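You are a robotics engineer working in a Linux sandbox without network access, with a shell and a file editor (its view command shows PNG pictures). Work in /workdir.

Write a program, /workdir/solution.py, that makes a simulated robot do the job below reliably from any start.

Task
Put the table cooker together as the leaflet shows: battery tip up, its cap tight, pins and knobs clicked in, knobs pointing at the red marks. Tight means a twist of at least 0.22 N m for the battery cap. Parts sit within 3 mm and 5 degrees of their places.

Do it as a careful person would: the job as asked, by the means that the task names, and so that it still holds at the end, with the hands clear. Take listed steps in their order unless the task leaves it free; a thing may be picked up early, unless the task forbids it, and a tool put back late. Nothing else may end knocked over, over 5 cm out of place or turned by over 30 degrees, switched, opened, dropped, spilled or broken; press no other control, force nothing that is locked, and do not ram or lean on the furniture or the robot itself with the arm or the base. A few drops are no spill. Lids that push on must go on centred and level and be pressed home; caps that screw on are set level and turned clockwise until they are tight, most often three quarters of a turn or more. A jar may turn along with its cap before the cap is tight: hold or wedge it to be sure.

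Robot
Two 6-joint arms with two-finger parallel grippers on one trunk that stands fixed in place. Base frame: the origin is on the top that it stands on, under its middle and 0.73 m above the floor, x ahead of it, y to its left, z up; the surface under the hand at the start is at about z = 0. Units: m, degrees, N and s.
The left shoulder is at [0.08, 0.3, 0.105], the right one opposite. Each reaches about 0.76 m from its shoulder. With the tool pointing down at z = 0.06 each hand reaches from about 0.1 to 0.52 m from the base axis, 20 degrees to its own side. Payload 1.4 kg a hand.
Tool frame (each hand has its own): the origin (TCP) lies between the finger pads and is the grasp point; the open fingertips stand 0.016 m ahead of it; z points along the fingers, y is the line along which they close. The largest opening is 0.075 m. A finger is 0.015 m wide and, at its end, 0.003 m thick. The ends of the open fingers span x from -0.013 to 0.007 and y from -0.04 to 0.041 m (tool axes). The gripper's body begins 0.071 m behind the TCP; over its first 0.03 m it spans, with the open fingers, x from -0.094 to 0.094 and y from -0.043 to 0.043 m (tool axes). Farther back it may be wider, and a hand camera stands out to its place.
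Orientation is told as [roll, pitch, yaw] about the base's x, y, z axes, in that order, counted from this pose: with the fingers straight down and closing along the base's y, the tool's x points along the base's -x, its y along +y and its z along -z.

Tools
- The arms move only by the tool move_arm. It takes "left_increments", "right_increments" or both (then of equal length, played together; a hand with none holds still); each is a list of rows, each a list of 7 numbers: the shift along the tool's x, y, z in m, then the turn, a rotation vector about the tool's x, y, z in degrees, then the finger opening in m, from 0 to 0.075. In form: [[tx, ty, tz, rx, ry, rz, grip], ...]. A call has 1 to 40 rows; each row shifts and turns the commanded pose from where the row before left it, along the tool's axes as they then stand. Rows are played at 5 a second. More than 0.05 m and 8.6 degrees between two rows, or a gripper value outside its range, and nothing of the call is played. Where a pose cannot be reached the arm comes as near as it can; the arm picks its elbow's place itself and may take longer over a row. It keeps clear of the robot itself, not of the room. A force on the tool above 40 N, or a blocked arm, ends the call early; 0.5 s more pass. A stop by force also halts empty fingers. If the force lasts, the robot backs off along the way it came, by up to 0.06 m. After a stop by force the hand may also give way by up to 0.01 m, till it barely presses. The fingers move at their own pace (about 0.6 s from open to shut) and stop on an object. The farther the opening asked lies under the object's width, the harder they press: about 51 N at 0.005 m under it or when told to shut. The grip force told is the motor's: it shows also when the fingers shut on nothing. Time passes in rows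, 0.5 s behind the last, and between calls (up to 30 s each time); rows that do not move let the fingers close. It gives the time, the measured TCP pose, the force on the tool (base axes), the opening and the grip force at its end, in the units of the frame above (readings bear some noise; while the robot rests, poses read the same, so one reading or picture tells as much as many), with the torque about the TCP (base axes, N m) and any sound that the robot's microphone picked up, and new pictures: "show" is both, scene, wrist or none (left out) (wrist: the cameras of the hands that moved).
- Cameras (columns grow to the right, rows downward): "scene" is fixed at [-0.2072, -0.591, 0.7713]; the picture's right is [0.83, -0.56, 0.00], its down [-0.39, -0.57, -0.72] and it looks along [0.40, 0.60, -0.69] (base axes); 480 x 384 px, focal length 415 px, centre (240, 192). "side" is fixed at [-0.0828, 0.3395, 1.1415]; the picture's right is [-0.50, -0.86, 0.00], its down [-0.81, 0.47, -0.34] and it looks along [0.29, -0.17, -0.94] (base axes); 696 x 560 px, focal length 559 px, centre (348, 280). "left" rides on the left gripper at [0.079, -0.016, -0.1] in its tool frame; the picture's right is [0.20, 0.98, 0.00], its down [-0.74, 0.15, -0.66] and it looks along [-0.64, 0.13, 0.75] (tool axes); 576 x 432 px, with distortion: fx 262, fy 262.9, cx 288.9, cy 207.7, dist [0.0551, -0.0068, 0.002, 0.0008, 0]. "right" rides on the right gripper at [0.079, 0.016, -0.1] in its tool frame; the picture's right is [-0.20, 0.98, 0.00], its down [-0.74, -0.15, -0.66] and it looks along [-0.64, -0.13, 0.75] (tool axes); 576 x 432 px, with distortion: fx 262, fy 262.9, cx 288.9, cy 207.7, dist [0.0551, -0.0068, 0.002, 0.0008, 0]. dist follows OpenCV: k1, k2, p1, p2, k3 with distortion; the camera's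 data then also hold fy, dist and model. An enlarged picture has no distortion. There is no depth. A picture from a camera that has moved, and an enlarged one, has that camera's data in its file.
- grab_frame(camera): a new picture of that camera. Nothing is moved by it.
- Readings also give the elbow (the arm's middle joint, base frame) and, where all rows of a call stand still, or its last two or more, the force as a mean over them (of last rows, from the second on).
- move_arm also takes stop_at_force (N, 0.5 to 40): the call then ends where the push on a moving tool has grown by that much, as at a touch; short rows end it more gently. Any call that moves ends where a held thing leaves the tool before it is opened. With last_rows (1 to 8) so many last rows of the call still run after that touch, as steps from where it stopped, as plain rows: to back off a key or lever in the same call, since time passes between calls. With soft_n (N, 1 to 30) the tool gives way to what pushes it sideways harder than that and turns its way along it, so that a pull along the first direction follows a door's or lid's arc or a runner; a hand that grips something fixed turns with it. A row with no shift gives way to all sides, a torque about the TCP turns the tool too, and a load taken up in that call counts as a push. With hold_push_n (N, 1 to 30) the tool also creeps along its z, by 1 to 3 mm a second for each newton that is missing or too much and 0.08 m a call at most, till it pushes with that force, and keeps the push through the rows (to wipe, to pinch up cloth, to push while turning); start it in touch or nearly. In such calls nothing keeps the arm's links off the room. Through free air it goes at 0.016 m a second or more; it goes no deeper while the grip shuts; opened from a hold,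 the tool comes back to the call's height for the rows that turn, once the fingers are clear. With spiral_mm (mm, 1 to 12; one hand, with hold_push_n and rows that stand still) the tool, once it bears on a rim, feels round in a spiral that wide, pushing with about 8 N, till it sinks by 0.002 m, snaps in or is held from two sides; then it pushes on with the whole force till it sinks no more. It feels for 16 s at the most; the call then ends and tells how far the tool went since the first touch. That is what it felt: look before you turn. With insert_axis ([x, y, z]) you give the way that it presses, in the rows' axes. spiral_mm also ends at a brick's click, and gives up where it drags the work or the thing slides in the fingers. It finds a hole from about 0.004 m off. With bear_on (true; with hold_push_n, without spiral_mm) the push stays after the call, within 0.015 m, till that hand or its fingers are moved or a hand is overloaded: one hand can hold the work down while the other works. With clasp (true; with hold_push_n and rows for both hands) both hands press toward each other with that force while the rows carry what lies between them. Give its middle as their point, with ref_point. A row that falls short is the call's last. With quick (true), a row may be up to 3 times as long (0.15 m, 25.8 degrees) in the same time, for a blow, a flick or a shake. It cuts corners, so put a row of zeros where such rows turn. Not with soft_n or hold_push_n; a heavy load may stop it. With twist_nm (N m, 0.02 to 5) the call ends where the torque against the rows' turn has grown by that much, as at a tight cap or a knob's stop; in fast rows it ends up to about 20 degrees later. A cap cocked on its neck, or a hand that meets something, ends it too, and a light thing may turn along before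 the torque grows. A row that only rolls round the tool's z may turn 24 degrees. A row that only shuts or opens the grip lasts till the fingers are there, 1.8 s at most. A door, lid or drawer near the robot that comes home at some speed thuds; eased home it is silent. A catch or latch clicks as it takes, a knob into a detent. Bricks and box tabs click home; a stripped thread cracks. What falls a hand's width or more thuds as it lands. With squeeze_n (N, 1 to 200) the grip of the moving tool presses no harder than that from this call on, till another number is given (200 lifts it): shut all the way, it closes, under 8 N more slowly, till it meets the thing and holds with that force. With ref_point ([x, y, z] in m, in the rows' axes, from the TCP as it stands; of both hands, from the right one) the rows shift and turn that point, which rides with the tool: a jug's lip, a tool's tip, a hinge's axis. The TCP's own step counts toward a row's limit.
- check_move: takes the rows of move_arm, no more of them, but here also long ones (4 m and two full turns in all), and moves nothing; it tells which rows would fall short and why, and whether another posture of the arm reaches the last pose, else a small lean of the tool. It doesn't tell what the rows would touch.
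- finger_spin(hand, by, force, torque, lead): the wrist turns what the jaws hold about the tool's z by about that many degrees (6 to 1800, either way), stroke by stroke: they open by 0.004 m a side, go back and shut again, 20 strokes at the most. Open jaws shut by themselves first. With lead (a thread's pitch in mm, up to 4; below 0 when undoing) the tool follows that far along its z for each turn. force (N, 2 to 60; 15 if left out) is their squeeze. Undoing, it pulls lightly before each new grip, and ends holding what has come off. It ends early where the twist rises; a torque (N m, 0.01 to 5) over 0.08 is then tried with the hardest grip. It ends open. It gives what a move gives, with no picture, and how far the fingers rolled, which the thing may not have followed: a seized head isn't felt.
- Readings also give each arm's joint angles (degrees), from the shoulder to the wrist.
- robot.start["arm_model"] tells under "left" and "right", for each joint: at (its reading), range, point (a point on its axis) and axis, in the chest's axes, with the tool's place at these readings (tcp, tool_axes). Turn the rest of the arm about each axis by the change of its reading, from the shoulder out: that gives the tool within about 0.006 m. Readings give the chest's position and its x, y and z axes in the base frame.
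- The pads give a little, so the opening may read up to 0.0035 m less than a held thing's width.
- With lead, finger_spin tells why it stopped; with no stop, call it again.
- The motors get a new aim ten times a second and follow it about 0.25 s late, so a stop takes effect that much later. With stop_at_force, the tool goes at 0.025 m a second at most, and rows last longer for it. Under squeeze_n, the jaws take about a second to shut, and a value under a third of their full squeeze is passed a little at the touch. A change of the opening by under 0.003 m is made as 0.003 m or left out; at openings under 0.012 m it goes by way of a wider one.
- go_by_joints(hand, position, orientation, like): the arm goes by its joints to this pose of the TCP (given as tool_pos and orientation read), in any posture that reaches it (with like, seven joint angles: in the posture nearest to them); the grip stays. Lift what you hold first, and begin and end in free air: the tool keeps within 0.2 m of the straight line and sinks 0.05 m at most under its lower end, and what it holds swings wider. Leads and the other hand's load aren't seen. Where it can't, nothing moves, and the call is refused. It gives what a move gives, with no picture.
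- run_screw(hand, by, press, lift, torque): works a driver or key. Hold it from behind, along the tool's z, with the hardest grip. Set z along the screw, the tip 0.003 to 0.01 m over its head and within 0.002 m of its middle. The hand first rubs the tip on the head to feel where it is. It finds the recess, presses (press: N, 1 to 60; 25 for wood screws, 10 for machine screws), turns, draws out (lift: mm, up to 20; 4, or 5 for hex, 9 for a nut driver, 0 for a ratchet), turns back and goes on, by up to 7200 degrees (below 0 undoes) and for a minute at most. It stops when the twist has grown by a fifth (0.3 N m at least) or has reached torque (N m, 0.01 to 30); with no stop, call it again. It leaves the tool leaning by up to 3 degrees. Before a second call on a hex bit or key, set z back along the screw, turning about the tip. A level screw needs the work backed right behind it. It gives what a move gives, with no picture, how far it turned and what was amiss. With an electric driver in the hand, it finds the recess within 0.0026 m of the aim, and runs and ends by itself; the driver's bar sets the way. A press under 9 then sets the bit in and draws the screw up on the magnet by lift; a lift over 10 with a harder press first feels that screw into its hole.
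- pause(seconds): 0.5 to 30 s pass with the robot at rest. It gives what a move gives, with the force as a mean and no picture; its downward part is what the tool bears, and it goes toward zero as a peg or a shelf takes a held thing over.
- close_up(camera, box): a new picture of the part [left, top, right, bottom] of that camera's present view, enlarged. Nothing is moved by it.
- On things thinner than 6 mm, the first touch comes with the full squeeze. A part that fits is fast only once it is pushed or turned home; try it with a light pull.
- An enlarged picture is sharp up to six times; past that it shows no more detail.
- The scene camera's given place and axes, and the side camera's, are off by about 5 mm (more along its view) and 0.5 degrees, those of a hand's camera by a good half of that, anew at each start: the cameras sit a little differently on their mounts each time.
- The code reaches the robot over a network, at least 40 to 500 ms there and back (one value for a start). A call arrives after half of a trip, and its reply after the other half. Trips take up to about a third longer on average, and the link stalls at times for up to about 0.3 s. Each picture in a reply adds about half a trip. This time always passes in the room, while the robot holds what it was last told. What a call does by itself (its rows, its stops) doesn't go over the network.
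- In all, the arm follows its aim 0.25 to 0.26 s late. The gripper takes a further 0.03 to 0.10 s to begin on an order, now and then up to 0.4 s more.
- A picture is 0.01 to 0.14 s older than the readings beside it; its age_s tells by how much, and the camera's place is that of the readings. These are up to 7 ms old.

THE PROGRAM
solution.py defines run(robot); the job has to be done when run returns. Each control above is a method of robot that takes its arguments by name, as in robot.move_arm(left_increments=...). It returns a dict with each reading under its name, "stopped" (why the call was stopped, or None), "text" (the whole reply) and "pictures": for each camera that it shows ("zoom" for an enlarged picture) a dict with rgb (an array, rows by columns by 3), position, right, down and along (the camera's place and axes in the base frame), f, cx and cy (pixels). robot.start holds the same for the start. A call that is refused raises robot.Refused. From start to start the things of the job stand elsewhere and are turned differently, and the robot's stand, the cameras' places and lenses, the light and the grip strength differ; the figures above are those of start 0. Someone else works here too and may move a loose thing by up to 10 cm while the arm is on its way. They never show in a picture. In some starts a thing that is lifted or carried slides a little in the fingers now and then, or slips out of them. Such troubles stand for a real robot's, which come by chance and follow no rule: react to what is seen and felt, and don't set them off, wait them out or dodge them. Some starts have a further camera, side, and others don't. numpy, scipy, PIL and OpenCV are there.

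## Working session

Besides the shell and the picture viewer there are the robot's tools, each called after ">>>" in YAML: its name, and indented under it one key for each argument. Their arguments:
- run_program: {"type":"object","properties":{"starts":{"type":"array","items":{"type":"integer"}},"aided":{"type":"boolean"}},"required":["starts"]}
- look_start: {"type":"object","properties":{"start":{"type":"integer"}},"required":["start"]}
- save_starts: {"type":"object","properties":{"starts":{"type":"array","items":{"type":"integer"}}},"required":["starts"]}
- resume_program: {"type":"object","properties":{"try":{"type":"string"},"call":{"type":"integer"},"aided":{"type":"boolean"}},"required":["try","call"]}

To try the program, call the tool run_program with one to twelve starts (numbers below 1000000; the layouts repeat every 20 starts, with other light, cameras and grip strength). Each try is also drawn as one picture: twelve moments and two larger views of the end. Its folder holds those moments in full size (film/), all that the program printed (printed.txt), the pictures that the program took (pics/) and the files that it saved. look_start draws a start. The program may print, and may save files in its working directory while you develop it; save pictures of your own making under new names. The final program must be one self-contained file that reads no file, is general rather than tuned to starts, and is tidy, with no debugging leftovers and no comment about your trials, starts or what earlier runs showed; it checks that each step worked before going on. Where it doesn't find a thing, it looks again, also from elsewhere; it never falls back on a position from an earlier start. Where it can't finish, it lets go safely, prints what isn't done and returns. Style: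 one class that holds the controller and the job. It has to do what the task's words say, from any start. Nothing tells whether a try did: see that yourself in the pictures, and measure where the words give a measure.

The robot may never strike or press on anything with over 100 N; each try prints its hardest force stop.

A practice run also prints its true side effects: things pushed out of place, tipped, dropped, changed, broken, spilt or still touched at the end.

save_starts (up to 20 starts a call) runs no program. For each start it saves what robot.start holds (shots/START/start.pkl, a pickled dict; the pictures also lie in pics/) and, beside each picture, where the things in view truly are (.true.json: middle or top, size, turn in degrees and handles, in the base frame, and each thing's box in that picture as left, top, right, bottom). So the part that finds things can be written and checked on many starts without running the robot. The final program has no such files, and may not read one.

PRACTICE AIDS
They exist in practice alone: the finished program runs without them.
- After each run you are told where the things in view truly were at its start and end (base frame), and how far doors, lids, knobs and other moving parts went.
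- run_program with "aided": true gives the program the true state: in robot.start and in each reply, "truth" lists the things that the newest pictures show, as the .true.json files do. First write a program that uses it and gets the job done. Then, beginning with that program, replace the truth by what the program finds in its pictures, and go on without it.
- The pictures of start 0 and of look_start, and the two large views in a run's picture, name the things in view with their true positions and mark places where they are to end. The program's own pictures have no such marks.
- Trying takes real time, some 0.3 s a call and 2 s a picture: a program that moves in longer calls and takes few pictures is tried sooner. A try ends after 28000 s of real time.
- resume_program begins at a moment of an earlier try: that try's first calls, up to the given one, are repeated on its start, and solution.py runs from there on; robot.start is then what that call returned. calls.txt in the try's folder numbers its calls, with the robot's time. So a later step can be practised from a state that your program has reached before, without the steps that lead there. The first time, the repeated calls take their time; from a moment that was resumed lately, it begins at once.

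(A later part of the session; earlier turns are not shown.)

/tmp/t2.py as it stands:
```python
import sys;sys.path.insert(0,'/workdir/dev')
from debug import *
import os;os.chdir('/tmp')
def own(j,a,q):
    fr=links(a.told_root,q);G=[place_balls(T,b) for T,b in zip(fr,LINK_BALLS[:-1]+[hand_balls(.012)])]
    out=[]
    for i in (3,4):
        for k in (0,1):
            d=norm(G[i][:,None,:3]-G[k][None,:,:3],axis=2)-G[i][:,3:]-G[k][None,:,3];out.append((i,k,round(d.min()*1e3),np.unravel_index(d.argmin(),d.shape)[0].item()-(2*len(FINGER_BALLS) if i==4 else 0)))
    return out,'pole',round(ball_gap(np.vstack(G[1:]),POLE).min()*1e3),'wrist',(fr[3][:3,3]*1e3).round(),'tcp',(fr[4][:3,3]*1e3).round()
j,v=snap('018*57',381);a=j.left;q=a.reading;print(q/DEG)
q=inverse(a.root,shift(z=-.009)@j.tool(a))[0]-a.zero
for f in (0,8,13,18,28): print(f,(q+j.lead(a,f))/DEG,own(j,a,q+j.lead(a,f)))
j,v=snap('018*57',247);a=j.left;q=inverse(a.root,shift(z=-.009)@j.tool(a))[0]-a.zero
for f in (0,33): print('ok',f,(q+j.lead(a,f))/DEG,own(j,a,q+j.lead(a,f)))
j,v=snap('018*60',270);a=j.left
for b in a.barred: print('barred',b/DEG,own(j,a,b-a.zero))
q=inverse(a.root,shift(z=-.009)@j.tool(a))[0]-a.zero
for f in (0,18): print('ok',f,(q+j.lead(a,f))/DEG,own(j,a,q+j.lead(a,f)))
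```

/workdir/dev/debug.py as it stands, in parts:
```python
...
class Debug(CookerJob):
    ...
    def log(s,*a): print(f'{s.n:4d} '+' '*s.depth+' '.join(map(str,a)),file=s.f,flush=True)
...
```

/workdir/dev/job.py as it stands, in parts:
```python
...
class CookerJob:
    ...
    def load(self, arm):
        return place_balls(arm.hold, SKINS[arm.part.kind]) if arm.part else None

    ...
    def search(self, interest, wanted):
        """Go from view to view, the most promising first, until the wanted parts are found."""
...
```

```bash
cd /workdir/dev; python - <<'EOF'
import json,glob
seen={}
for f in glob.glob('/workdir/shots/*/**/*.true.json',recursive=True):
    d=json.load(open(f));d=d if isinstance(d,list) else d.get('things',d)
    for t in d:
        seen.setdefault(t.get('name'),t)
for k,t in seen.items(): print(k,{a:b for a,b in t.items() if a not in('name','box')})
EOF
sed -i 's/270/273/' /tmp/t2.py; ls ../runs/018_start60/snap | tr '\n' ' '; cat src/4_vision.py | sed -n 40,144p
```

```text
table cooker {'centre': [0.298, 0.128, 0.044], 'size': [0.27, 0.222, 0.087], 'yaw': -86.0, 'tilt': 0, 'foot_top_z': [0.0, 0.087]}
drip pan {'centre': [0.283, -0.125, 0.009], 'size': [0.159, 0.159, 0.018], 'yaw': -90.0, 'tilt': 0, 'foot_top_z': [0.0, 0.018]}
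burner head {'centre': [0.231, 0.508, 0.01], 'size': [0.056, 0.056, 0.02], 'yaw': 12.0, 'tilt': 0, 'foot_top_z': [0.0, 0.02]}
inner flame crown {'centre': [0.495, -0.252, 0.011], 'size': [0.026, 0.026, 0.022], 'yaw': 33.0, 'tilt': 0, 'foot_top_z': [0.0, 0.022]}
brass flame ring {'centre': [0.334, 0.463, 0.006], 'size': [0.058, 0.057, 0.012], 'yaw': -117.0, 'tilt': 0, 'foot_top_z': [0.0, 0.012]}
flame ring cover {'centre': [0.181, 0.362, 0.006], 'size': [0.059, 0.058, 0.012], 'yaw': 130.0, 'tilt': 0, 'foot_top_z': [0.0, 0.012]}
crown cover {'centre': [0.161, -0.277, 0.007], 'size': [0.029, 0.029, 0.014], 'yaw': 14.0, 'tilt': 0, 'foot_top_z': [0.0, 0.014]}
wind guard {'centre': [0.492, -0.119, 0.011], 'size': [0.141, 0.141, 0.022], 'yaw': -94.0, 'tilt': 0, 'foot_top_z': [0.0, 0.022]}
pot rest {'centre': [0.466, 0.352, 0.032], 'size': [0.04, 0.006, 0.056], 'yaw': -89.0, 'tilt': 0, 'foot_top_z': [0.004, 0.06]}
battery {'centre': [0.463, -0.323, 0.031], 'size': [0.033, 0.033, 0.061], 'yaw': -53.0, 'tilt': 0, 'foot_top_z': [0.0, 0.061]}
knob collar {'centre': [0.151, -0.065, 0.004], 'size': [0.044, 0.044, 0.008], 'yaw': 161.0, 'tilt': 0, 'foot_top_z': [0.0, 0.008]}
spark plug {'centre': [0.562, 0.518, 0.006], 'size': [0.011, 0.011, 0.035], 'yaw': -152.0, 'tilt': 90, 'foot_top_z': [0.0, 0.011]}
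0144.pkl 0148.pkl 0154.pkl 0158.pkl 0159.pkl 0163.pkl 0164.pkl 0176.pkl 0177.pkl 0191.pkl 0192.pkl 0196.pkl 0200.pkl 0204.pkl 0209.pkl 0221.pkl 0224.pkl 0229.pkl 0237.pkl 0248.pkl 0251.pkl 0257.pkl 0261.pkl 0262.pkl 0265.pkl 0266.pkl 0279.pkl 0280.pkl 0285.pkl 0288.pkl 0292.pkl 0296.pkl 0297.pkl 0300.pkl 0301.pkl 0312.pkl 0313.pkl 0317.pkl 0320.pkl 0324.pkl 0328.pkl 0329.pkl 0332.pkl 0333.pkl 0342.pkl 0343.pkl 0347.pkl 0350.pkl 0354.pkl 0358.pkl 0359.pkl 0362.pkl 0363.pkl 0370.pkl 0371.pkl 

def sample(image, pixels):
    grid = np.atleast_3d(pixels).reshape(-1, pixels.shape[-2], 2).astype(np.float32) - .5
    values = cv2.remap(image, grid[..., 0], grid[..., 1], cv2.INTER_LINEAR, borderMode=cv2.BORDER_REPLICATE)
    return values.reshape(pixels.shape[:-1] + image.shape[2:])


def on_level(view, pixels, z):
    """Where the rays through pixels meet the level z."""
    rays = unproject(view, pixels) @ view.T[:3, :3].T
    return view.T[:3, 3] + rays * (z - view.T[2, 3]) / np.minimum(rays[..., 2:], -1e-3)


def smoothed(view, sigma):
    if sigma not in view.blurred:
        view.blurred[sigma] = cv2.GaussianBlur(view.tones, (0, 0), sigma)
    return view.blurred[sigma]


def model_edges(view, solids, T, scenery, spacing, border=4):
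    """Pixels, normals, edge numbers and pose derivatives of the edges that show of solids at T."""
    eye, to_camera = apply(inv(T), view.T[:3, 3]), inv(view.T) @ T
    step = spacing * max(box_distance(*bounds(solids), eye), .08) / view.f[0]
    P, tangents, numbers = outline(solids, eye, step)
    keep = inside(view, project(view, apply(to_camera, P)), border)
    keep[keep] = in_sight([(solids, T), *scenery], apply(T, P[keep]), view.T[:3, 3])
    P, tangents, seen = P[keep], tangents[keep], apply(to_camera, P[keep])
    pixels = project(view, seen)
    G = np.stack([project(view, seen + 1e-5 * axis) - pixels for axis in to_camera[:3, :3].T], -1) / 1e-5
    normals = np.einsum('nij,nj->ni', G, tangents)[:, ::-1] * [-1, 1]
    normals /= norm(normals, axis=1)[:, None] + 1e-9
    g = np.einsum('ni,nij->nj', normals, G)
    return Record(pixels=pixels, normals=normals, numbers=numbers[keep], J=np.c_[g, np.cross(P, g)], points=P)


def picture_edges(view, edges, width):
    """Offsets and strengths of the four likeliest picture edges along each model normal."""
    steps = np.arange(-int(3 * width) - 5, int(3 * width) + 6)
    lines = edges.pixels[:, None] + steps[:, None] * edges.normals[:, None]
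    aside = edges.normals[:, None, ::-1] * [1, -1]
    tones = sum(sample(smoothed(view, .7 if width < 3 else 1.2), lines + a * aside) for a in (-1.5, 0, 1.5))
    slope = norm(tones[:, 2:] - tones[:, :-2], axis=2) / 6
    a, b, c = slope[:, :-2], slope[:, 1:-1], slope[:, 2:]
    peak = (b > a) & (b >= c)
    offsets = steps[2:-2] + np.where(peak, .5 * (a - c) / np.minimum(a - 2 * b + c, -1e-9), 0)
    strengths = peak * b * b / (b * b + .025 ** 2)
    best = np.argsort(-strengths * np.exp(-.12 * (offsets / width) ** 2), 1)[:, :4]
    return np.take_along_axis(offsets, best, 1), np.take_along_axis(strengths, best, 1)


def rival_edges(edges, spacing):
    """Offsets along each normal of other model edges that run alongside."""
    near = cKDTree(edges.pixels).query(edges.pixels, min(16, len(edges.pixels)))[1]
    D, n = edges.pixels[near] - edges.pixels[:, None], edges.normals[:, None]
    alongside = ((edges.numbers[near] != edges.numbers[:, None]) & (abs((edges.normals[near] * n).sum(2)) > .9)
                 & (abs(D[..., 0] * n[..., 1] - D[..., 1] * n[..., 0]) < .6 * spacing))
    offsets = np.where(alongside, (D * n).sum(2), 1e3)
    return np.take_along_axis(offsets, np.argsort(abs(offsets), 1)[:, :3], 1)


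def fit(view, solids, T, prior, doubt, scenery=(), widths=(8, 5, 3, 2, 1.3, 1), spacing=6):
    """Move solids from T onto the picture's edges, given a prior pose and its covariance."""
    weight = inv(doubt)
    for width in widths:
        edges = model_edges(view, solids, T, scenery, spacing)
        if len(edges.pixels) < 12:
            return Record(T=T, score=0, doubt=doubt)
        offsets, strengths = picture_edges(view, edges, width)
        rivals, J, step, pull = rival_edges(edges, spacing), edges.J, np.zeros(6), weight @ offset(prior, T)
        for _ in range(8):
            misses = offsets - (J @ step)[:, None]
            own = np.exp(-.5 * (misses / width) ** 2)
            others = np.exp(-.5 * ((misses[..., None] - rivals[:, None]) / width) ** 2).sum(2)
            votes = strengths * own / (own + others + .3)
            total = votes.sum(1) + 1e-12
            weighted = J.T * np.minimum(total, .8) / (2 * width * width)
            step = np.linalg.solve(weighted @ J + weight, weighted @ ((votes * offsets).sum(1) / total) - pull)
        T = nudge(T, step)
    return Record(T=T, score=(strengths * own).max(1).mean(), doubt=inv(weighted @ J + weight))


def slide(view, solids, T, reach, scenery=(), cell=3, count=1):
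    """The best (score, pose) pairs among sideways shifts of up to reach pixels."""
    edges = model_edges(view, solids, T, scenery, 2 * cell, -reach // 2)
    if len(edges.pixels) < 12:
        return []
    small = cv2.resize(smoothed(view, .6 * cell), None, fx=1 / cell, fy=1 / cell, interpolation=cv2.INTER_AREA)
    gx, gy = cv2.Sobel(small, -1, 1, 0) / 8, cv2.Sobel(small, -1, 0, 1) / 8
    xx, yy, xy = (gx * gx).sum(2), (gy * gy).sum(2), (gx * gy).sum(2)
    r = int(reach / cell) + 1
    fields = [np.pad(g / (xx + yy + .02 ** 2), 2 * r + 2) for g in (xx - yy, 2 * xy, .3 * (xx + yy))]
    scores = np.zeros((2 * r + 1, 2 * r + 1), np.float32)
    for (u, v), (a, b) in zip((edges.pixels / cell).astype(int) + r + 2, edges.normals):
        window = np.s_[v:v + 2 * r + 1, u:u + 2 * r + 1]
        scores += fields[0][window] * (a * a - b * b) + fields[1][window] * (2 * a * b) + fields[2][window]
    peaks = np.argwhere(scores == cv2.dilate(scores, np.ones((5, 5))))
    middle, found = edges.pixels.mean(0), []
    for v, u in sorted(peaks, key=lambda i: -scores[tuple(i)])[:count]:
        rays = unproject(view, np.array([middle, middle + cell * np.array([u - r, v - r])]))
        moved = view.T @ swing(*rays) @ inv(view.T) @ T
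        found.append((scores[v, u] / len(edges.pixels), moved))
    return found
```

```bash
cd /workdir/dev; python - <<'EOF'
import glob,re,collections,numpy as np
Z=collections.defaultdict(list);H=collections.defaultdict(list);C=collections.defaultdict(list)
for f in sorted(glob.glob('/workdir/runs/01[678]*/log.txt')):
    kind=None;tilt=None;last=None
    for l in open(f):
        m=re.search(r'PLAN (.+?)\s+(?:[\d.]+ )?(left|right) final=(\w+) c\S+ t(\S+) \[\S+ \S+ (\S+)',l)
        if m: kind,final,tilt,z0=m[1].strip(),m[3],float(m[4]),float(m[5]);k=0;last=None
        m=re.search(r'< sight_part \[\S+ \S+ (\S+) yaw',l)
        if m and kind:
            k+=1
            if k==2 and abs(z0)<.1: Z[kind].append((tilt,float(m[1])))
        m=re.search(r'lower \S+ -> (\S+)',l)
        if m: last=float(m[1])
        if '> check_seat' in l and last is not None: H[kind].append((tilt,last))
for k in Z: print('Z',k,Z[k])
for k in H: print('H',k,H[k])
EOF
sed -i 's/273/266/' /tmp/t2.py; python /tmp/t2.py | tail -3
```

```text
barred [-95.82 -18.22 157.59  55.45 -58.39  72.56] ([(3, 0, 25, 2), (3, 1, 49, 2), (4, 0, 24, 1), (4, 1, 51, 0)], 'pole', 27, 'wrist', array([ 49., 177., 134.]), 'tcp', array([212., 190.,  80.]))
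ok 0 [-85.88  -7.71 141.02  66.22 -42.42  60.42] ([(3, 0, 90, 2), (3, 1, 87, 2), (4, 0, 56, 16), (4, 1, 71, 18)], 'pole', 30, 'wrist', array([ 73., 121., 172.]), 'tcp', array([209., 184.,  88.]))
ok 18 [-85.89  -6.39 142.86  57.59 -27.2   60.45] ([(3, 0, 91, 2), (3, 1, 91, 2), (4, 0, 55, 18), (4, 1, 79, 18)], 'pole', 23, 'wrist', array([ 73., 116., 159.]), 'tcp', array([179., 176.,  38.]))Traceback (most recent call last):
  File "<stdin>", line 13, in <module>
ValueError: could not convert string to float: "{r*1e3:.1f}',offset(place,s.tool(arm)@arm.hold)*UN,'F',s.reply[arm.side+'_contact_force']);return"
```

```bash
cd /workdir/dev; cat > stats.py <<'EOF'
import glob,re,collections,numpy as np,sys
"""stats.py GLOB: depth offsets at pick (Z) and final heights (H) by kind"""
Z=collections.defaultdict(list);H=collections.defaultdict(list)
for f in sorted(glob.glob(f'/workdir/runs/{sys.argv[1]}/log.txt')):
    kind=None;tilt=None;last=None
    for l in open(f):
        m=re.search(r'PLAN (.+?)\s+(?:[\d.]+ )?(left|right) final=(\w+) c\S+ t(\S+) \[\S+ \S+ (\S+)',l)
        if m: kind,final,tilt,z0=m[1].strip(),m[3],float(m[4]),float(m[5]);k=0;last=None
        m=re.search(r'< sight_part \[\S+ \S+ (\S+) yaw',l)
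        if m and kind:
            k+=1
            if k==2 and abs(z0)<.1: Z[kind].append((int(tilt),float(m[1])))
        m=re.search(r'lower [-\d.]+ -> ([-\d.]+)',l)
        if m: last=float(m[1])
        if '> check_seat' in l and last is not None: H[kind].append((int(tilt),last))
f=lambda L:' '.join(f'{z}@{t}' for t,z in sorted(L))
for k in Z: print('Z',k,f(Z[k]))
for k in H: print('H',k,f(H[k]))
EOF
python stats.py '01[678]*'
```

```text
Z drip pan -1.1@27 -1.0@27 -0.5@27 -0.4@27 -0.2@27 0.1@27 2.9@27
Z burner head -1.5@10 -0.4@10 -0.3@10 1.1@10 1.3@10 2.7@10
Z flame ring 4.7@-20 2.7@0 0.2@10 1.2@10
Z crown -0.8@0 -0.8@0 1.1@10 1.3@10
Z ring cover 0.9@-20 2.3@10 2.6@10 2.9@10 3.0@10
Z crown cover -0.6@0 0.1@10
Z wind guard -2.7@-10 -2.7@-10 -0.1@10 5.8@10
Z battery 4.5@-30 4.8@-30 -1.0@20 0.0@20 1.4@20 1.6@20 1.0@30 2.5@30
Z collar 1.5@-20 -0.4@0 1.7@10 2.0@10 2.0@10 2.2@10
Z cap -1.5@-20 -0.4@-20 2.2@-20 2.1@0 3.4@0 4.2@0
Z black knob 1.9@-10 8.6@0
Z red knob 0.7@-20
H drip pan -3.6@27 -0.2@27 0.8@27 1.1@27 4.4@27
H burner head -0.6@10 -0.4@10 -0.2@10 0.3@10
H flame ring 0.9@-20 0.9@0 0.7@10 1.4@10
H crown -1.0@10 0.4@10
H ring cover 4.0@-20 -2.0@10 -0.5@10
H crown cover -0.3@10
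H wind guard -0.2@10 0.0@10
H pot rest 4.7@-10 -0.5@10 1.9@10 2.3@10 2.3@10 2.4@10 2.5@10 2.9@10 3.2@10 0.2@20
H battery -0.2@20 0.3@20 0.6@20 2.1@20 0.2@30 1.7@30
H collar -0.4@-20 0.0@10 0.0@10
H white pin 4.3@-50 8.1@-50 7.3@-45
H copper pin 4.3@-55 7.4@-55 5.8@-40
H black knob 2.2@-10
H red knob 1.8@-20
H cap 5.1@-20 5.1@-20
```

```bash
cd /workdir/dev; cat ovl.py | head -20; python ovl.py '018*56' 372 384 425 279 291 304
```

```text
import sys,glob,cv2;sys.path.insert(0,'/workdir/dev')
from show import sheet
"""ovl.py RUN s:n s:n ..."""
F=[min(glob.glob(f'/workdir/runs/{sys.argv[1]}*start{a.split(":")[0]}/ov/*.jpg'),key=lambda f:abs(int(f[-8:-4])+.1-int(a.split(":")[1]))) for a in sys.argv[2:]];w=576 if len(F)<4 else 432
sheet([cv2.imread(f)[:,:,::-1] for f in F],'/tmp/a.png',min(len(F),1750//w),(w,w*3//4))Traceback (most recent call last):
  File "/workdir/dev/ovl.py", line 4, in <module>
    F=[min(glob.glob(f'/workdir/runs/{sys.argv[1]}*start{a.split(":")[0]}/ov/*.jpg'),key=lambda f:abs(int(f[-8:-4])+.1-int(a.split(":")[1]))) for a in sys.argv[2:]];w=576 if len(F)<4 else 432
       ~~~^^^^^^^^^^^^^^^^^^^^^^^^^^^^^^^^^^^^^^^^^^^^^^^^^^^^^^^^^^^^^^^^^^^^^^^^^^^^^^^^^^^^^^^^^^^^^^^^^^^^^^^^^^^^^^^^^^^^^^^^^^^^^^^^^^^
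ValueError: min() iterable argument is empty
```

View /tmp/a.png

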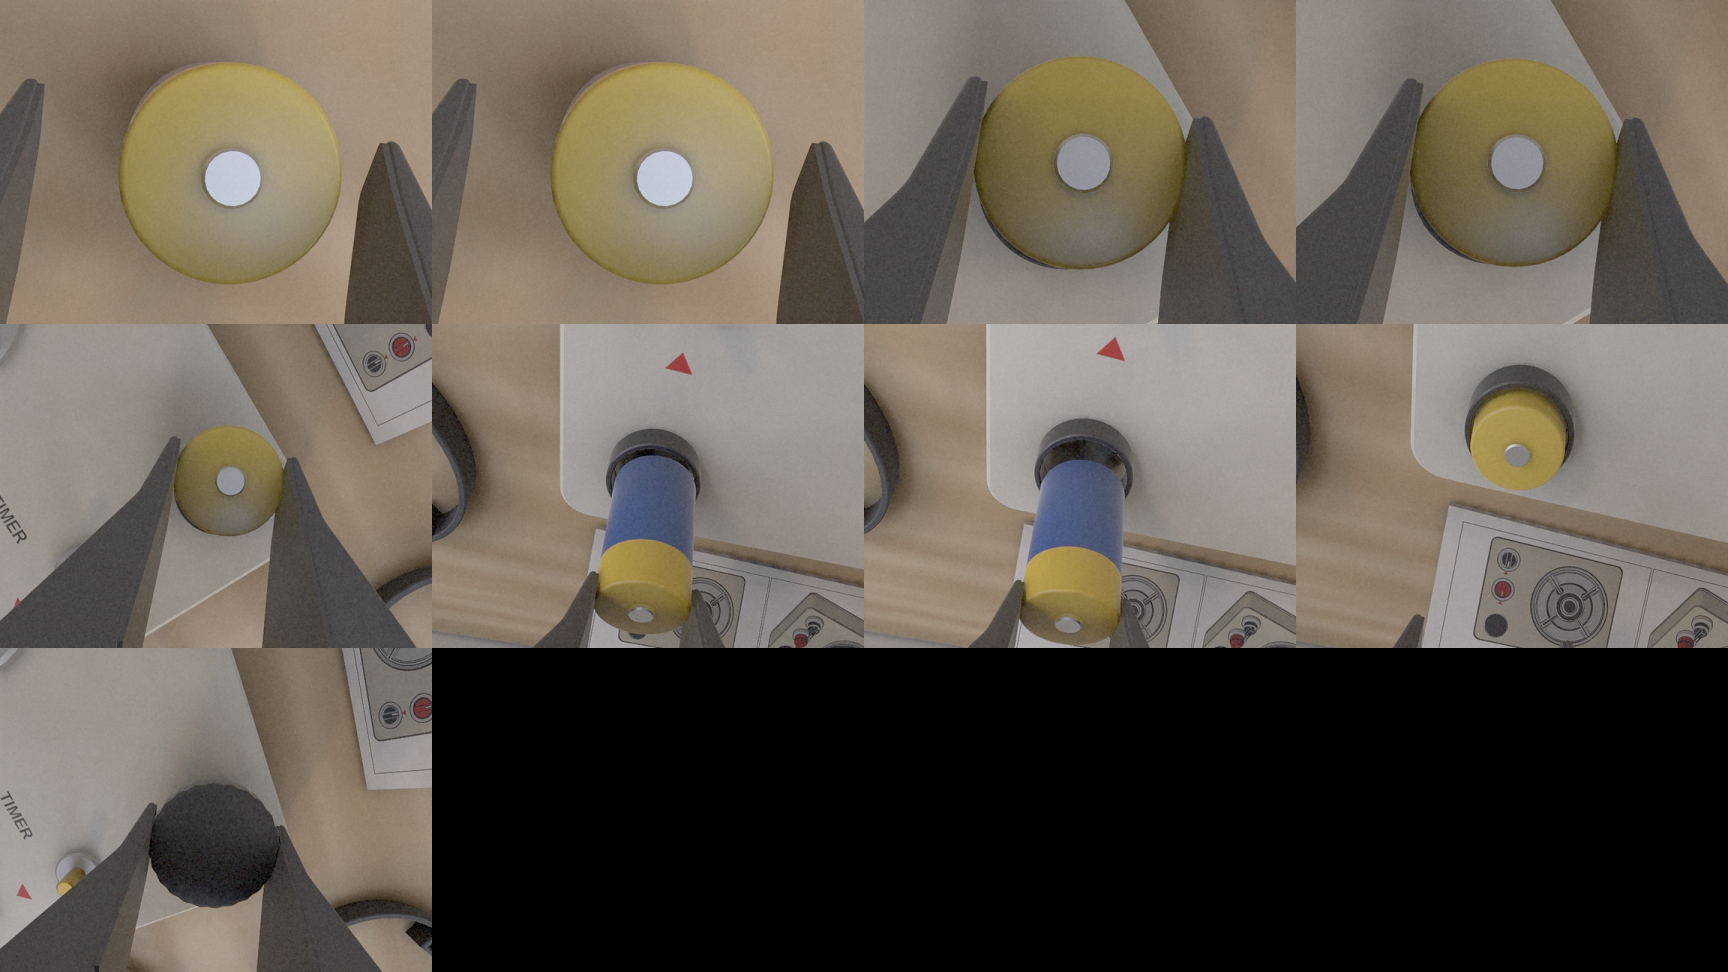

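```bash
cd /workdir/dev; python ovl.py 018 56:372 56:384 56:425 56:279 56:291 56:304 56:470 56:446
```

```text
(no output)
```

View /tmp/a.png

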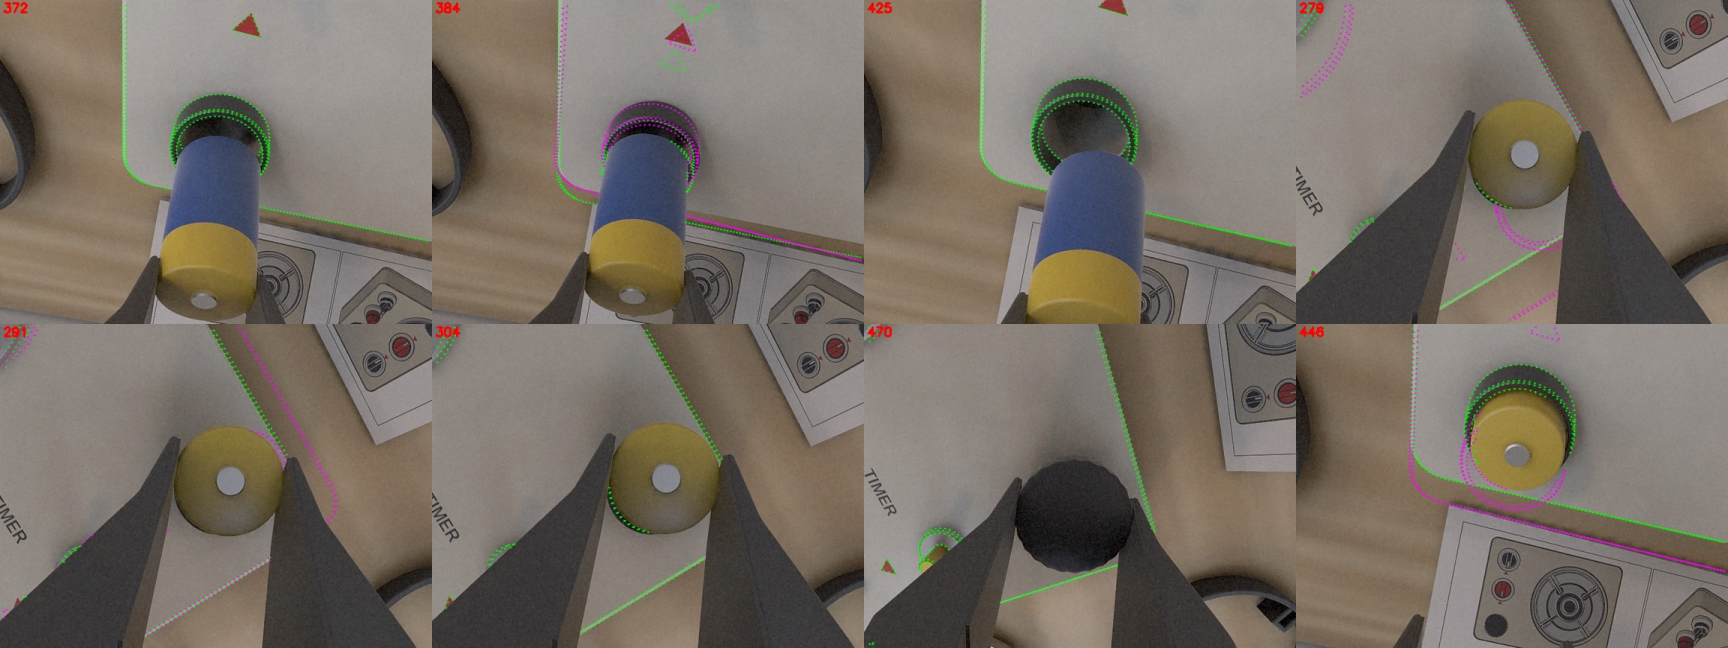

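```bash
cd /workdir/dev; cat src/7_survey.py; grep -h -B3 "< pick False" ../runs/01[678]*/log.txt | grep -v "match\|EASE" | cut -c1-170 | head -30
```

```text
    # ------------------------------------------------------------ viewpoints

    def viewpoints(self, arm, targets, near, far, steep=40, count=60):
        """Free postures from which the camera sees one of the targets clear of the hand."""
        uniform, tries = self.random.uniform, 6000
        target = targets[self.random.integers(len(targets), size=tries)]
        rise = np.arcsin(uniform(np.sin(steep * DEG), 1, tries))
        eye = (pose(p=target) @ turn(2, uniform(-np.pi, np.pi, tries)) @ turn(1, np.pi / 2 + rise)
               @ shift(z=-uniform(near, far, tries)) @ turn(2, uniform(-np.pi, np.pi, tries))
               @ turn(0, uniform(-24, -8, tries) * DEG) @ turn(1, uniform(-15, 15, tries) * DEG))
        q, room = self.postures(arm, eye @ inv(arm.mount))
        good = np.flatnonzero(room > 4 * DEG)[:3 * count]
        if len(good):
            gap, height = self.clearance(arm, q[good], arm.grip, self.load(arm))
            good = good[(gap > .02) & (height > self.headroom)][:count]
        return q[good], eye[good]

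    def visit(self, arm, q):
        """Go to a viewpoint; tells whether the arm got there."""
        with suppress(RuntimeError):
            self.travel(arm, q, 5)
            return True
        return False

    def visible(self, arm, q, points, skip=(), screened=True):
        """Which points the hand's camera shows in a posture."""
        tool = forward(arm.root, q)
        eye = tool @ arm.mount
        shown = inside(arm.lens, project(arm.lens, apply(inv(eye), points)), 4)
        scenery = [(SHAPES[thing.kind], thing.T) for thing in self.things(skip)]
        scenery += [(finger_shapes(arm.grip) + [PALM], tool), (BASE_PLATES, np.eye(4))]
        if screened:
            scenery.append((self.room.screens, self.room.T @ shift(y=.008)))
        shown[shown] = in_sight(scenery, points[shown], eye[:3, 3])
        balls = np.vstack([self.robot_balls(arm), self.arm_balls(arm, q)[:-len(LINK_BALLS[-1])]])
        shown[shown] = clear_of_balls(balls, points[shown], eye[:3, 3])
        return shown

    # ------------------------------------------------------------ calibration

    def find_large(self, view, solids, slack):
        """Search a whole picture for the cooker or the rack; slack is the camera's doubt in degrees."""
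        best = Record(score=0)
        for T in spot_large(view, solids):
            doubt = spread(8, (slack, slack, 5)) + spread(2, slack, inv(T) @ view.T)
            found = fit(view, solids, T, T, doubt, widths=(7, 5, 3, 2, 1.2), spacing=4)
            found.score *= np.sqrt(likeness(view, solids, found.T))
            best = max(best, found, key=lambda f: f.score)
        return best

    def glimpse_cooker(self):
        """A first idea of the cooker's place, from the fixed cameras."""
        found = []
        for camera in ('scene', 'side'):
            if camera in self.robot.start['pictures']:
                picture = self.call('grab_frame', camera=camera)['pictures'][camera]
                view = make_view(picture, told_pose(picture))
                view.wood = wood_shade([view])
                found.append(self.find_large(view, SHAPES['cooker'], .6))
        best = max(found, key=lambda f: f.score)
        self.cooker.T = upright(best.T) if best.score > .3 else None

    def calibrate(self, arm):
        """Look at the cooker and the fingers from varied postures, to learn the arm's true geometry."""
        solids, visited = SHAPES['cooker'], [self.joints(arm)]
        marks = grid((-.08, .09), (-.16, .08), .04, TOP * MM + MM).reshape(-1, 3)
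        for _ in range(14):
            if len(arm.cooker_sights) == 6:
                return
            known = self.cooker.T is not None
            targets = apply(self.cooker.T, marks) if known else grid((.2, .5), (0, .4), .05).reshape(-1, 3)
            q, _ = self.viewpoints(arm, targets[[len(targets) // 2]], .2, .3 if arm is self.left else .5, 35)
            novelty = norm(q[:, None] - visited, axis=2).min(1)
            shown = np.array([self.visible(arm, p, targets).mean() for p in q])
            visited.append(q[np.argmax(np.minimum(novelty, 1.6) * np.minimum(shown, .85) ** 2)])
            if not self.visit(arm, visited[-1]):
                continue
            wide = self.wide_view(arm)
            self.sight_fingers(arm, wide)
            found = self.sight_cooker(arm, wide)
            if found:
                arm.cooker_sights.append((wide.reading, inv(wide.T) @ found.T, found.doubt))
                self.solve_calibration(found.T)
        if len(arm.cooker_sights) < 4:
            raise RuntimeError(f'the {arm.side} camera cannot make out the cooker')

    def wide_view(self, arm):
        view = self.picture(arm)
        self.wide_views.append(view)
        arm.wood = view.wood = wood_shade([v for v in self.wide_views if v.arm is arm][:6])
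        return view

    def sight_fingers(self, arm, view):
        """Measure where the camera sits on the hand from the outline of the open fingers."""
        solids, T = finger_shapes(OPEN), self.tool(arm)
        for _, start in slide(view, solids, T, 12, cell=2):
            found = fit(view, solids, start, T, spread(3, .3, arm.mount), widths=(4, 3, 2, 1.5, 1, 1), spacing=4)
            if found.score > .65:
                arm.finger_sights.append((inv(view.T) @ found.T, found.doubt))

    def sight_cooker(self, arm, view):
        """The cooker's pose as a camera that is not yet calibrated sees it."""
        solids, hand = SHAPES['cooker'], self.scenery(arm)[-1:]
        best = Record(score=0)
        if self.cooker.T is not None:
            doubt = spread(10, 2) + spread(5, 4, inv(self.cooker.T) @ view.T)
            for _, T in slide(view, solids, self.cooker.T, 42, hand, count=2):
                found = fit(view, solids, T, self.cooker.T, doubt, hand, (10, 7, 5, 3, 2, 1.2), 4)
                best = max(best, found, key=lambda f: f.score)
        if best.score < .6:
            best = self.find_large(view, solids, 3)
            if best.score < .3:
                return None
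        close = self.picture(arm, corners(solids, best.T))
        found = fit(close, solids, best.T, best.T, spread(10, 3), hand, (4, 3, 2, 1.3, 1, 1))
        found.T = view.T @ inv(close.T) @ found.T
        view.reading = close.reading
        return found if found.score > .55 else None

    def solve_calibration(self, seen):
        """Fit the joints' zeros, the mounts of cameras and arms and the cooker's place to all sights so far."""
        guess = upright(seen)
        per_arm = np.repeat([.6 * DEG, 2.3 * DEG, 3 * MM, .3 * DEG, 2.5 * MM, .6 * DEG], [3, 3, 3, 3, 3, 2])
        scale = np.r_[.1, .1, .2, per_arm, per_arm]

        def geometry(arm, zero, mount, home_error, lean):
            # The readings are nearly right about where the hand stands in its home posture.
            root = nudge(arm.told_root, np.r_[0, 0, 0, lean, 0])
            drift = (forward(root, arm.home + zero) - forward(arm.told_root, arm.home))[:3, 3]
            return zero, nudge(arm.told_mount, mount), pose(p=home_error - drift) @ root

        def unpack(x):
            x = x * scale
            return guess @ shift(*x[:2]) @ turn(2, x[2]), [
                geometry(arm, *np.split(own, [6, 12, 15])) for arm, own in zip(self.arms, x[3:].reshape(2, -1))]

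        def stacked(sights, slack):
            *values, T, doubt = map(np.array, zip(*sights))
            doubt = doubt + [spread(*slack, inv(U)) for U in T]
            return *values, T, inv(np.linalg.cholesky(doubt))

        cooker_sights = [a.cooker_sights and stacked(a.cooker_sights, (.5, .15)) for a in self.arms]
        finger_sights = [a.finger_sights and stacked(a.finger_sights, (.1, .02)) for a in self.arms]

        def misfit(x):
            cooker, arms = unpack(x)
            residuals = [x]
            for arm, (zero, mount, root), of_cooker, of_fingers in zip(self.arms, arms, cooker_sights, finger_sights):
                if of_cooker:
                    readings, T, whiten = of_cooker
                    error = offset(T, inv(forward(root, readings + zero) @ mount) @ cooker)
                    residuals.append((whiten @ error[..., None]).ravel())
                if of_fingers:
                    T, whiten = of_fingers
                    residuals.append((whiten @ offset(T, inv(mount))[..., None]).ravel())
            return np.concatenate(residuals)

        solution = least_squares(misfit, 0 * scale, loss='soft_l1', f_scale=2)
        self.cooker.T, arms = unpack(solution.x)
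        for arm, geometry in zip(self.arms, arms):
            arm.zero, arm.mount, arm.root = geometry
        return solution.fun[len(scale):]

    def prepare(self):
        """Draw both hands in and up, then calibrate both arms."""
        for arm in self.arms:
            self.move(arm, self.paced(arm, [np.r_[arm.reading[0], PARK[1:]], arm.park]))
        self.glimpse_cooker()
        for arm in self.arms:
            self.calibrate(arm)

 322    < sight_part [174.7 509.0 8.0 yaw -159.3 tilt 90.4] cpu 0.3
 323    EXTRA {'left hand out of reach, approached as far as the arm can': "row 2 (row 2: the arm would meet the robot's body; short by 0.009 m and 2.0 degrees)"}
 323   < pick False cpu 0.7
--
 331    EXTRA {'stops so far': '1, the hardest at 51 N'}
 331    > sight_part left white pin[7.8 532.3 5.5 yaw 35.7 tilt 90.0] [7.8 532.3 5.5 yaw 35.7 tilt 90.0] 0.022 
 332   < pick False cpu 0.2
--
 351    < sight_part [15.1 522.0 8.1 yaw -99.1 tilt 90.0] cpu 0.3
 352    EXTRA {'stops so far': '3, the hardest at 51 N'}
 352   < pick False cpu 0.6
--
 353    > sight_part left white pin[8.7 535.4 5.5 yaw 34.9 tilt 90.0] [8.7 535.4 5.5 yaw 34.9 tilt 90.0] 0.022 
 354    < sight_part [15.3 522.7 8.5 yaw 34.0 tilt 89.9] cpu 0.3
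 354   < pick False cpu 0.3
--
 361    < sight_part [243.4 499.9 1.3 yaw -0.8 tilt 0.7] cpu 0.4
 362    EXTRA {'stops so far': '3, the hardest at 51 N'}
 362   < pick False cpu 0.9
--
 423    < sight_part [390.4 -144.6 -0.8 yaw -1.3 tilt 0.4] cpu 0.2
 424    EXTRA {'stops so far': '3, the hardest at 51 N'}
 424   < pick False cpu 0.5
--
 475    > sight_part left ring cover[344.7 567.3 0.0 yaw 0.0 tilt 0.0] [343.9 568.8 2.1 yaw -0.0 tilt 1.1] 0.008 
 477    EXTRA {'stops so far': '3, the hardest at 51 N'}
 477   < pick False cpu 0.8
--
 580    < sight_part [344.8 568.5 2.3 yaw 11.2 tilt 1.0] cpu 0.3
 581    EXTRA {'stops so far': '3, the hardest at 51 N'}
```

```bash
cd /workdir/dev; rm -rf /tmp/src_018; cp -r src /tmp/src_018; cat ed.py; cat build.py; cat pl.py; sed -n 1,58p src/1_base.py
```

```text
def sub(name,old,new,count=1):
    import glob
    f=glob.glob(f'/workdir/dev/src/{name}*.py')[0];s=open(f).read();assert s.count(old)>=1,(name,old);assert count!=1 or s.count(old)==1,('many',old)
    open(f,'w').write(s.replace(old,new))
def between(name,start,end,new):
    import glob
    f=glob.glob(f'/workdir/dev/src/{name}*.py')[0];s=open(f).read();a=s.index(start);b=s.index(end,a+1) if end else len(s)
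    open(f,'w').write(s[:a]+new+s[b:])
import glob
open('/workdir/dev/job.py','w').write(''.join(open(f).read() for f in sorted(glob.glob('/workdir/dev/src/*.py'))))
import sys,os,glob;sys.path.insert(0,'/workdir/dev');os.chdir('/tmp')
from debug import *
def show(m):
    G=m.grasp.T
    return f"{m.arm.side[0]}{'' if m.final else '>top' if m.target.T[2,3]>.05 else '>stage'} c{m.cost:.1f} "+('E' if abs(G[2,1])>.9 else f"t{np.arccos(-G[2,2])/DEG*np.sign(-G[2,0]):.0f}")
def state(d):
    j=load(d+'/ck_survey.pkl')
    j.daring=0
    for a in j.arms: a.barred=[]
    for p,(k,x,y,z,a) in zip(j.parts,STEPS): p.seat=shift(x*MM,y*MM,z*MM)@turn(2,a*DEG);p.T=laid_down(k,p.T) if k in PINS else upright(p.T,0 if k!='pot rest' else .004)
    return j
if __name__=='__main__':
  only=eval(sys.argv[2]) if len(sys.argv)>2 else range(19);quiet=len(sys.argv)>3
  for d in sorted(glob.glob(f'/workdir/runs/{sys.argv[1]}*')):
    if not os.path.exists(d+'/ck_survey.pkl'): continue
    j=state(d);out=[]
    for i,p in enumerate(j.parts):
        o=f'{i}:';t=time.time();worst=0
        for _ in range(4*(i in only)):
            try: m=j.plan(p)
            except RuntimeError: o+=' NONE';worst=99;break
            if j.daring: o+=f' DARE{j.daring*1e3}';worst=99
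            w=m.source.part;worst=max(worst,m.cost)
            if w.kind==p.kind: w.T,p.T=p.T,w.T;w=p
            else: o+=' clear '+w.kind
            w.T=m.target.T;o+=' '+show(m)
            if m.final: break
        p.T=j.cooker.T@p.seat;p.done=True
        if i in only and (not quiet or worst>float(sys.argv[3])): out.append(o+(f' ({time.time()-t:.0f}s)' if time.time()-t>4 else ''))
    print(d[-2:],' | '.join(out),flush=True)
"""Put the table cooker together as its leaflet shows.

The hand cameras find the things by colour and measure them by fitting their
edges. Views of the cooker calibrate both arms. Each part is then fetched with
a planned grasp, lined up over its seat, eased in and checked in a picture.
Lengths are in metres and angles in radians; shapes are drawn in millimetres.
"""
import re
from contextlib import suppress
from itertools import product
from types import SimpleNamespace as Record

import cv2
import numpy as np
from scipy.optimize import least_squares
from scipy.sparse.csgraph import dijkstra
from scipy.spatial import ConvexHull, cKDTree
from scipy.spatial.transform import Rotation

MM, DEG = 1e-3, np.pi / 180
X, Y, Z = np.eye(3)
norm, inv = np.linalg.norm, np.linalg.inv


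# ---------------------------------------------------------------- poses

def pose(R=np.eye(3), p=(0, 0, 0)):
    p = np.asarray(p, float)
    T = np.zeros(np.broadcast_shapes(R.shape[:-2], p.shape[:-1]) + (4, 4))
    T[..., :3, :3], T[..., :3, 3], T[..., 3, 3] = R, p, 1
    return T


def shift(x=0, y=0, z=0):
    return pose(p=np.stack(np.broadcast_arrays(x, y, z), -1))


def turn(axis, angle):
    """Rotation about the x, y or z axis (0, 1, 2), as a pose."""
    T = pose(p=np.zeros(np.shape(angle) + (3,)))
    i, j = (axis + 1) % 3, (axis + 2) % 3
    T[..., i, i] = T[..., j, j] = np.cos(angle)
    T[..., j, i], T[..., i, j] = np.sin(angle), -np.sin(angle)
    return T


def apply(T, points):
    return np.asarray(points) @ np.swapaxes(T[..., :3, :3], -1, -2) + (
        T[:3, 3] if T.ndim == 2 else T[..., None, :3, 3])


def nudge(T, step):
    """T moved by a shift and a rotation vector in its own axes."""
    return T @ pose(Rotation.from_rotvec(step[..., 3:]).as_matrix(), step[..., :3])


def offset(A, B):
    """The nudge that takes A to B."""
```

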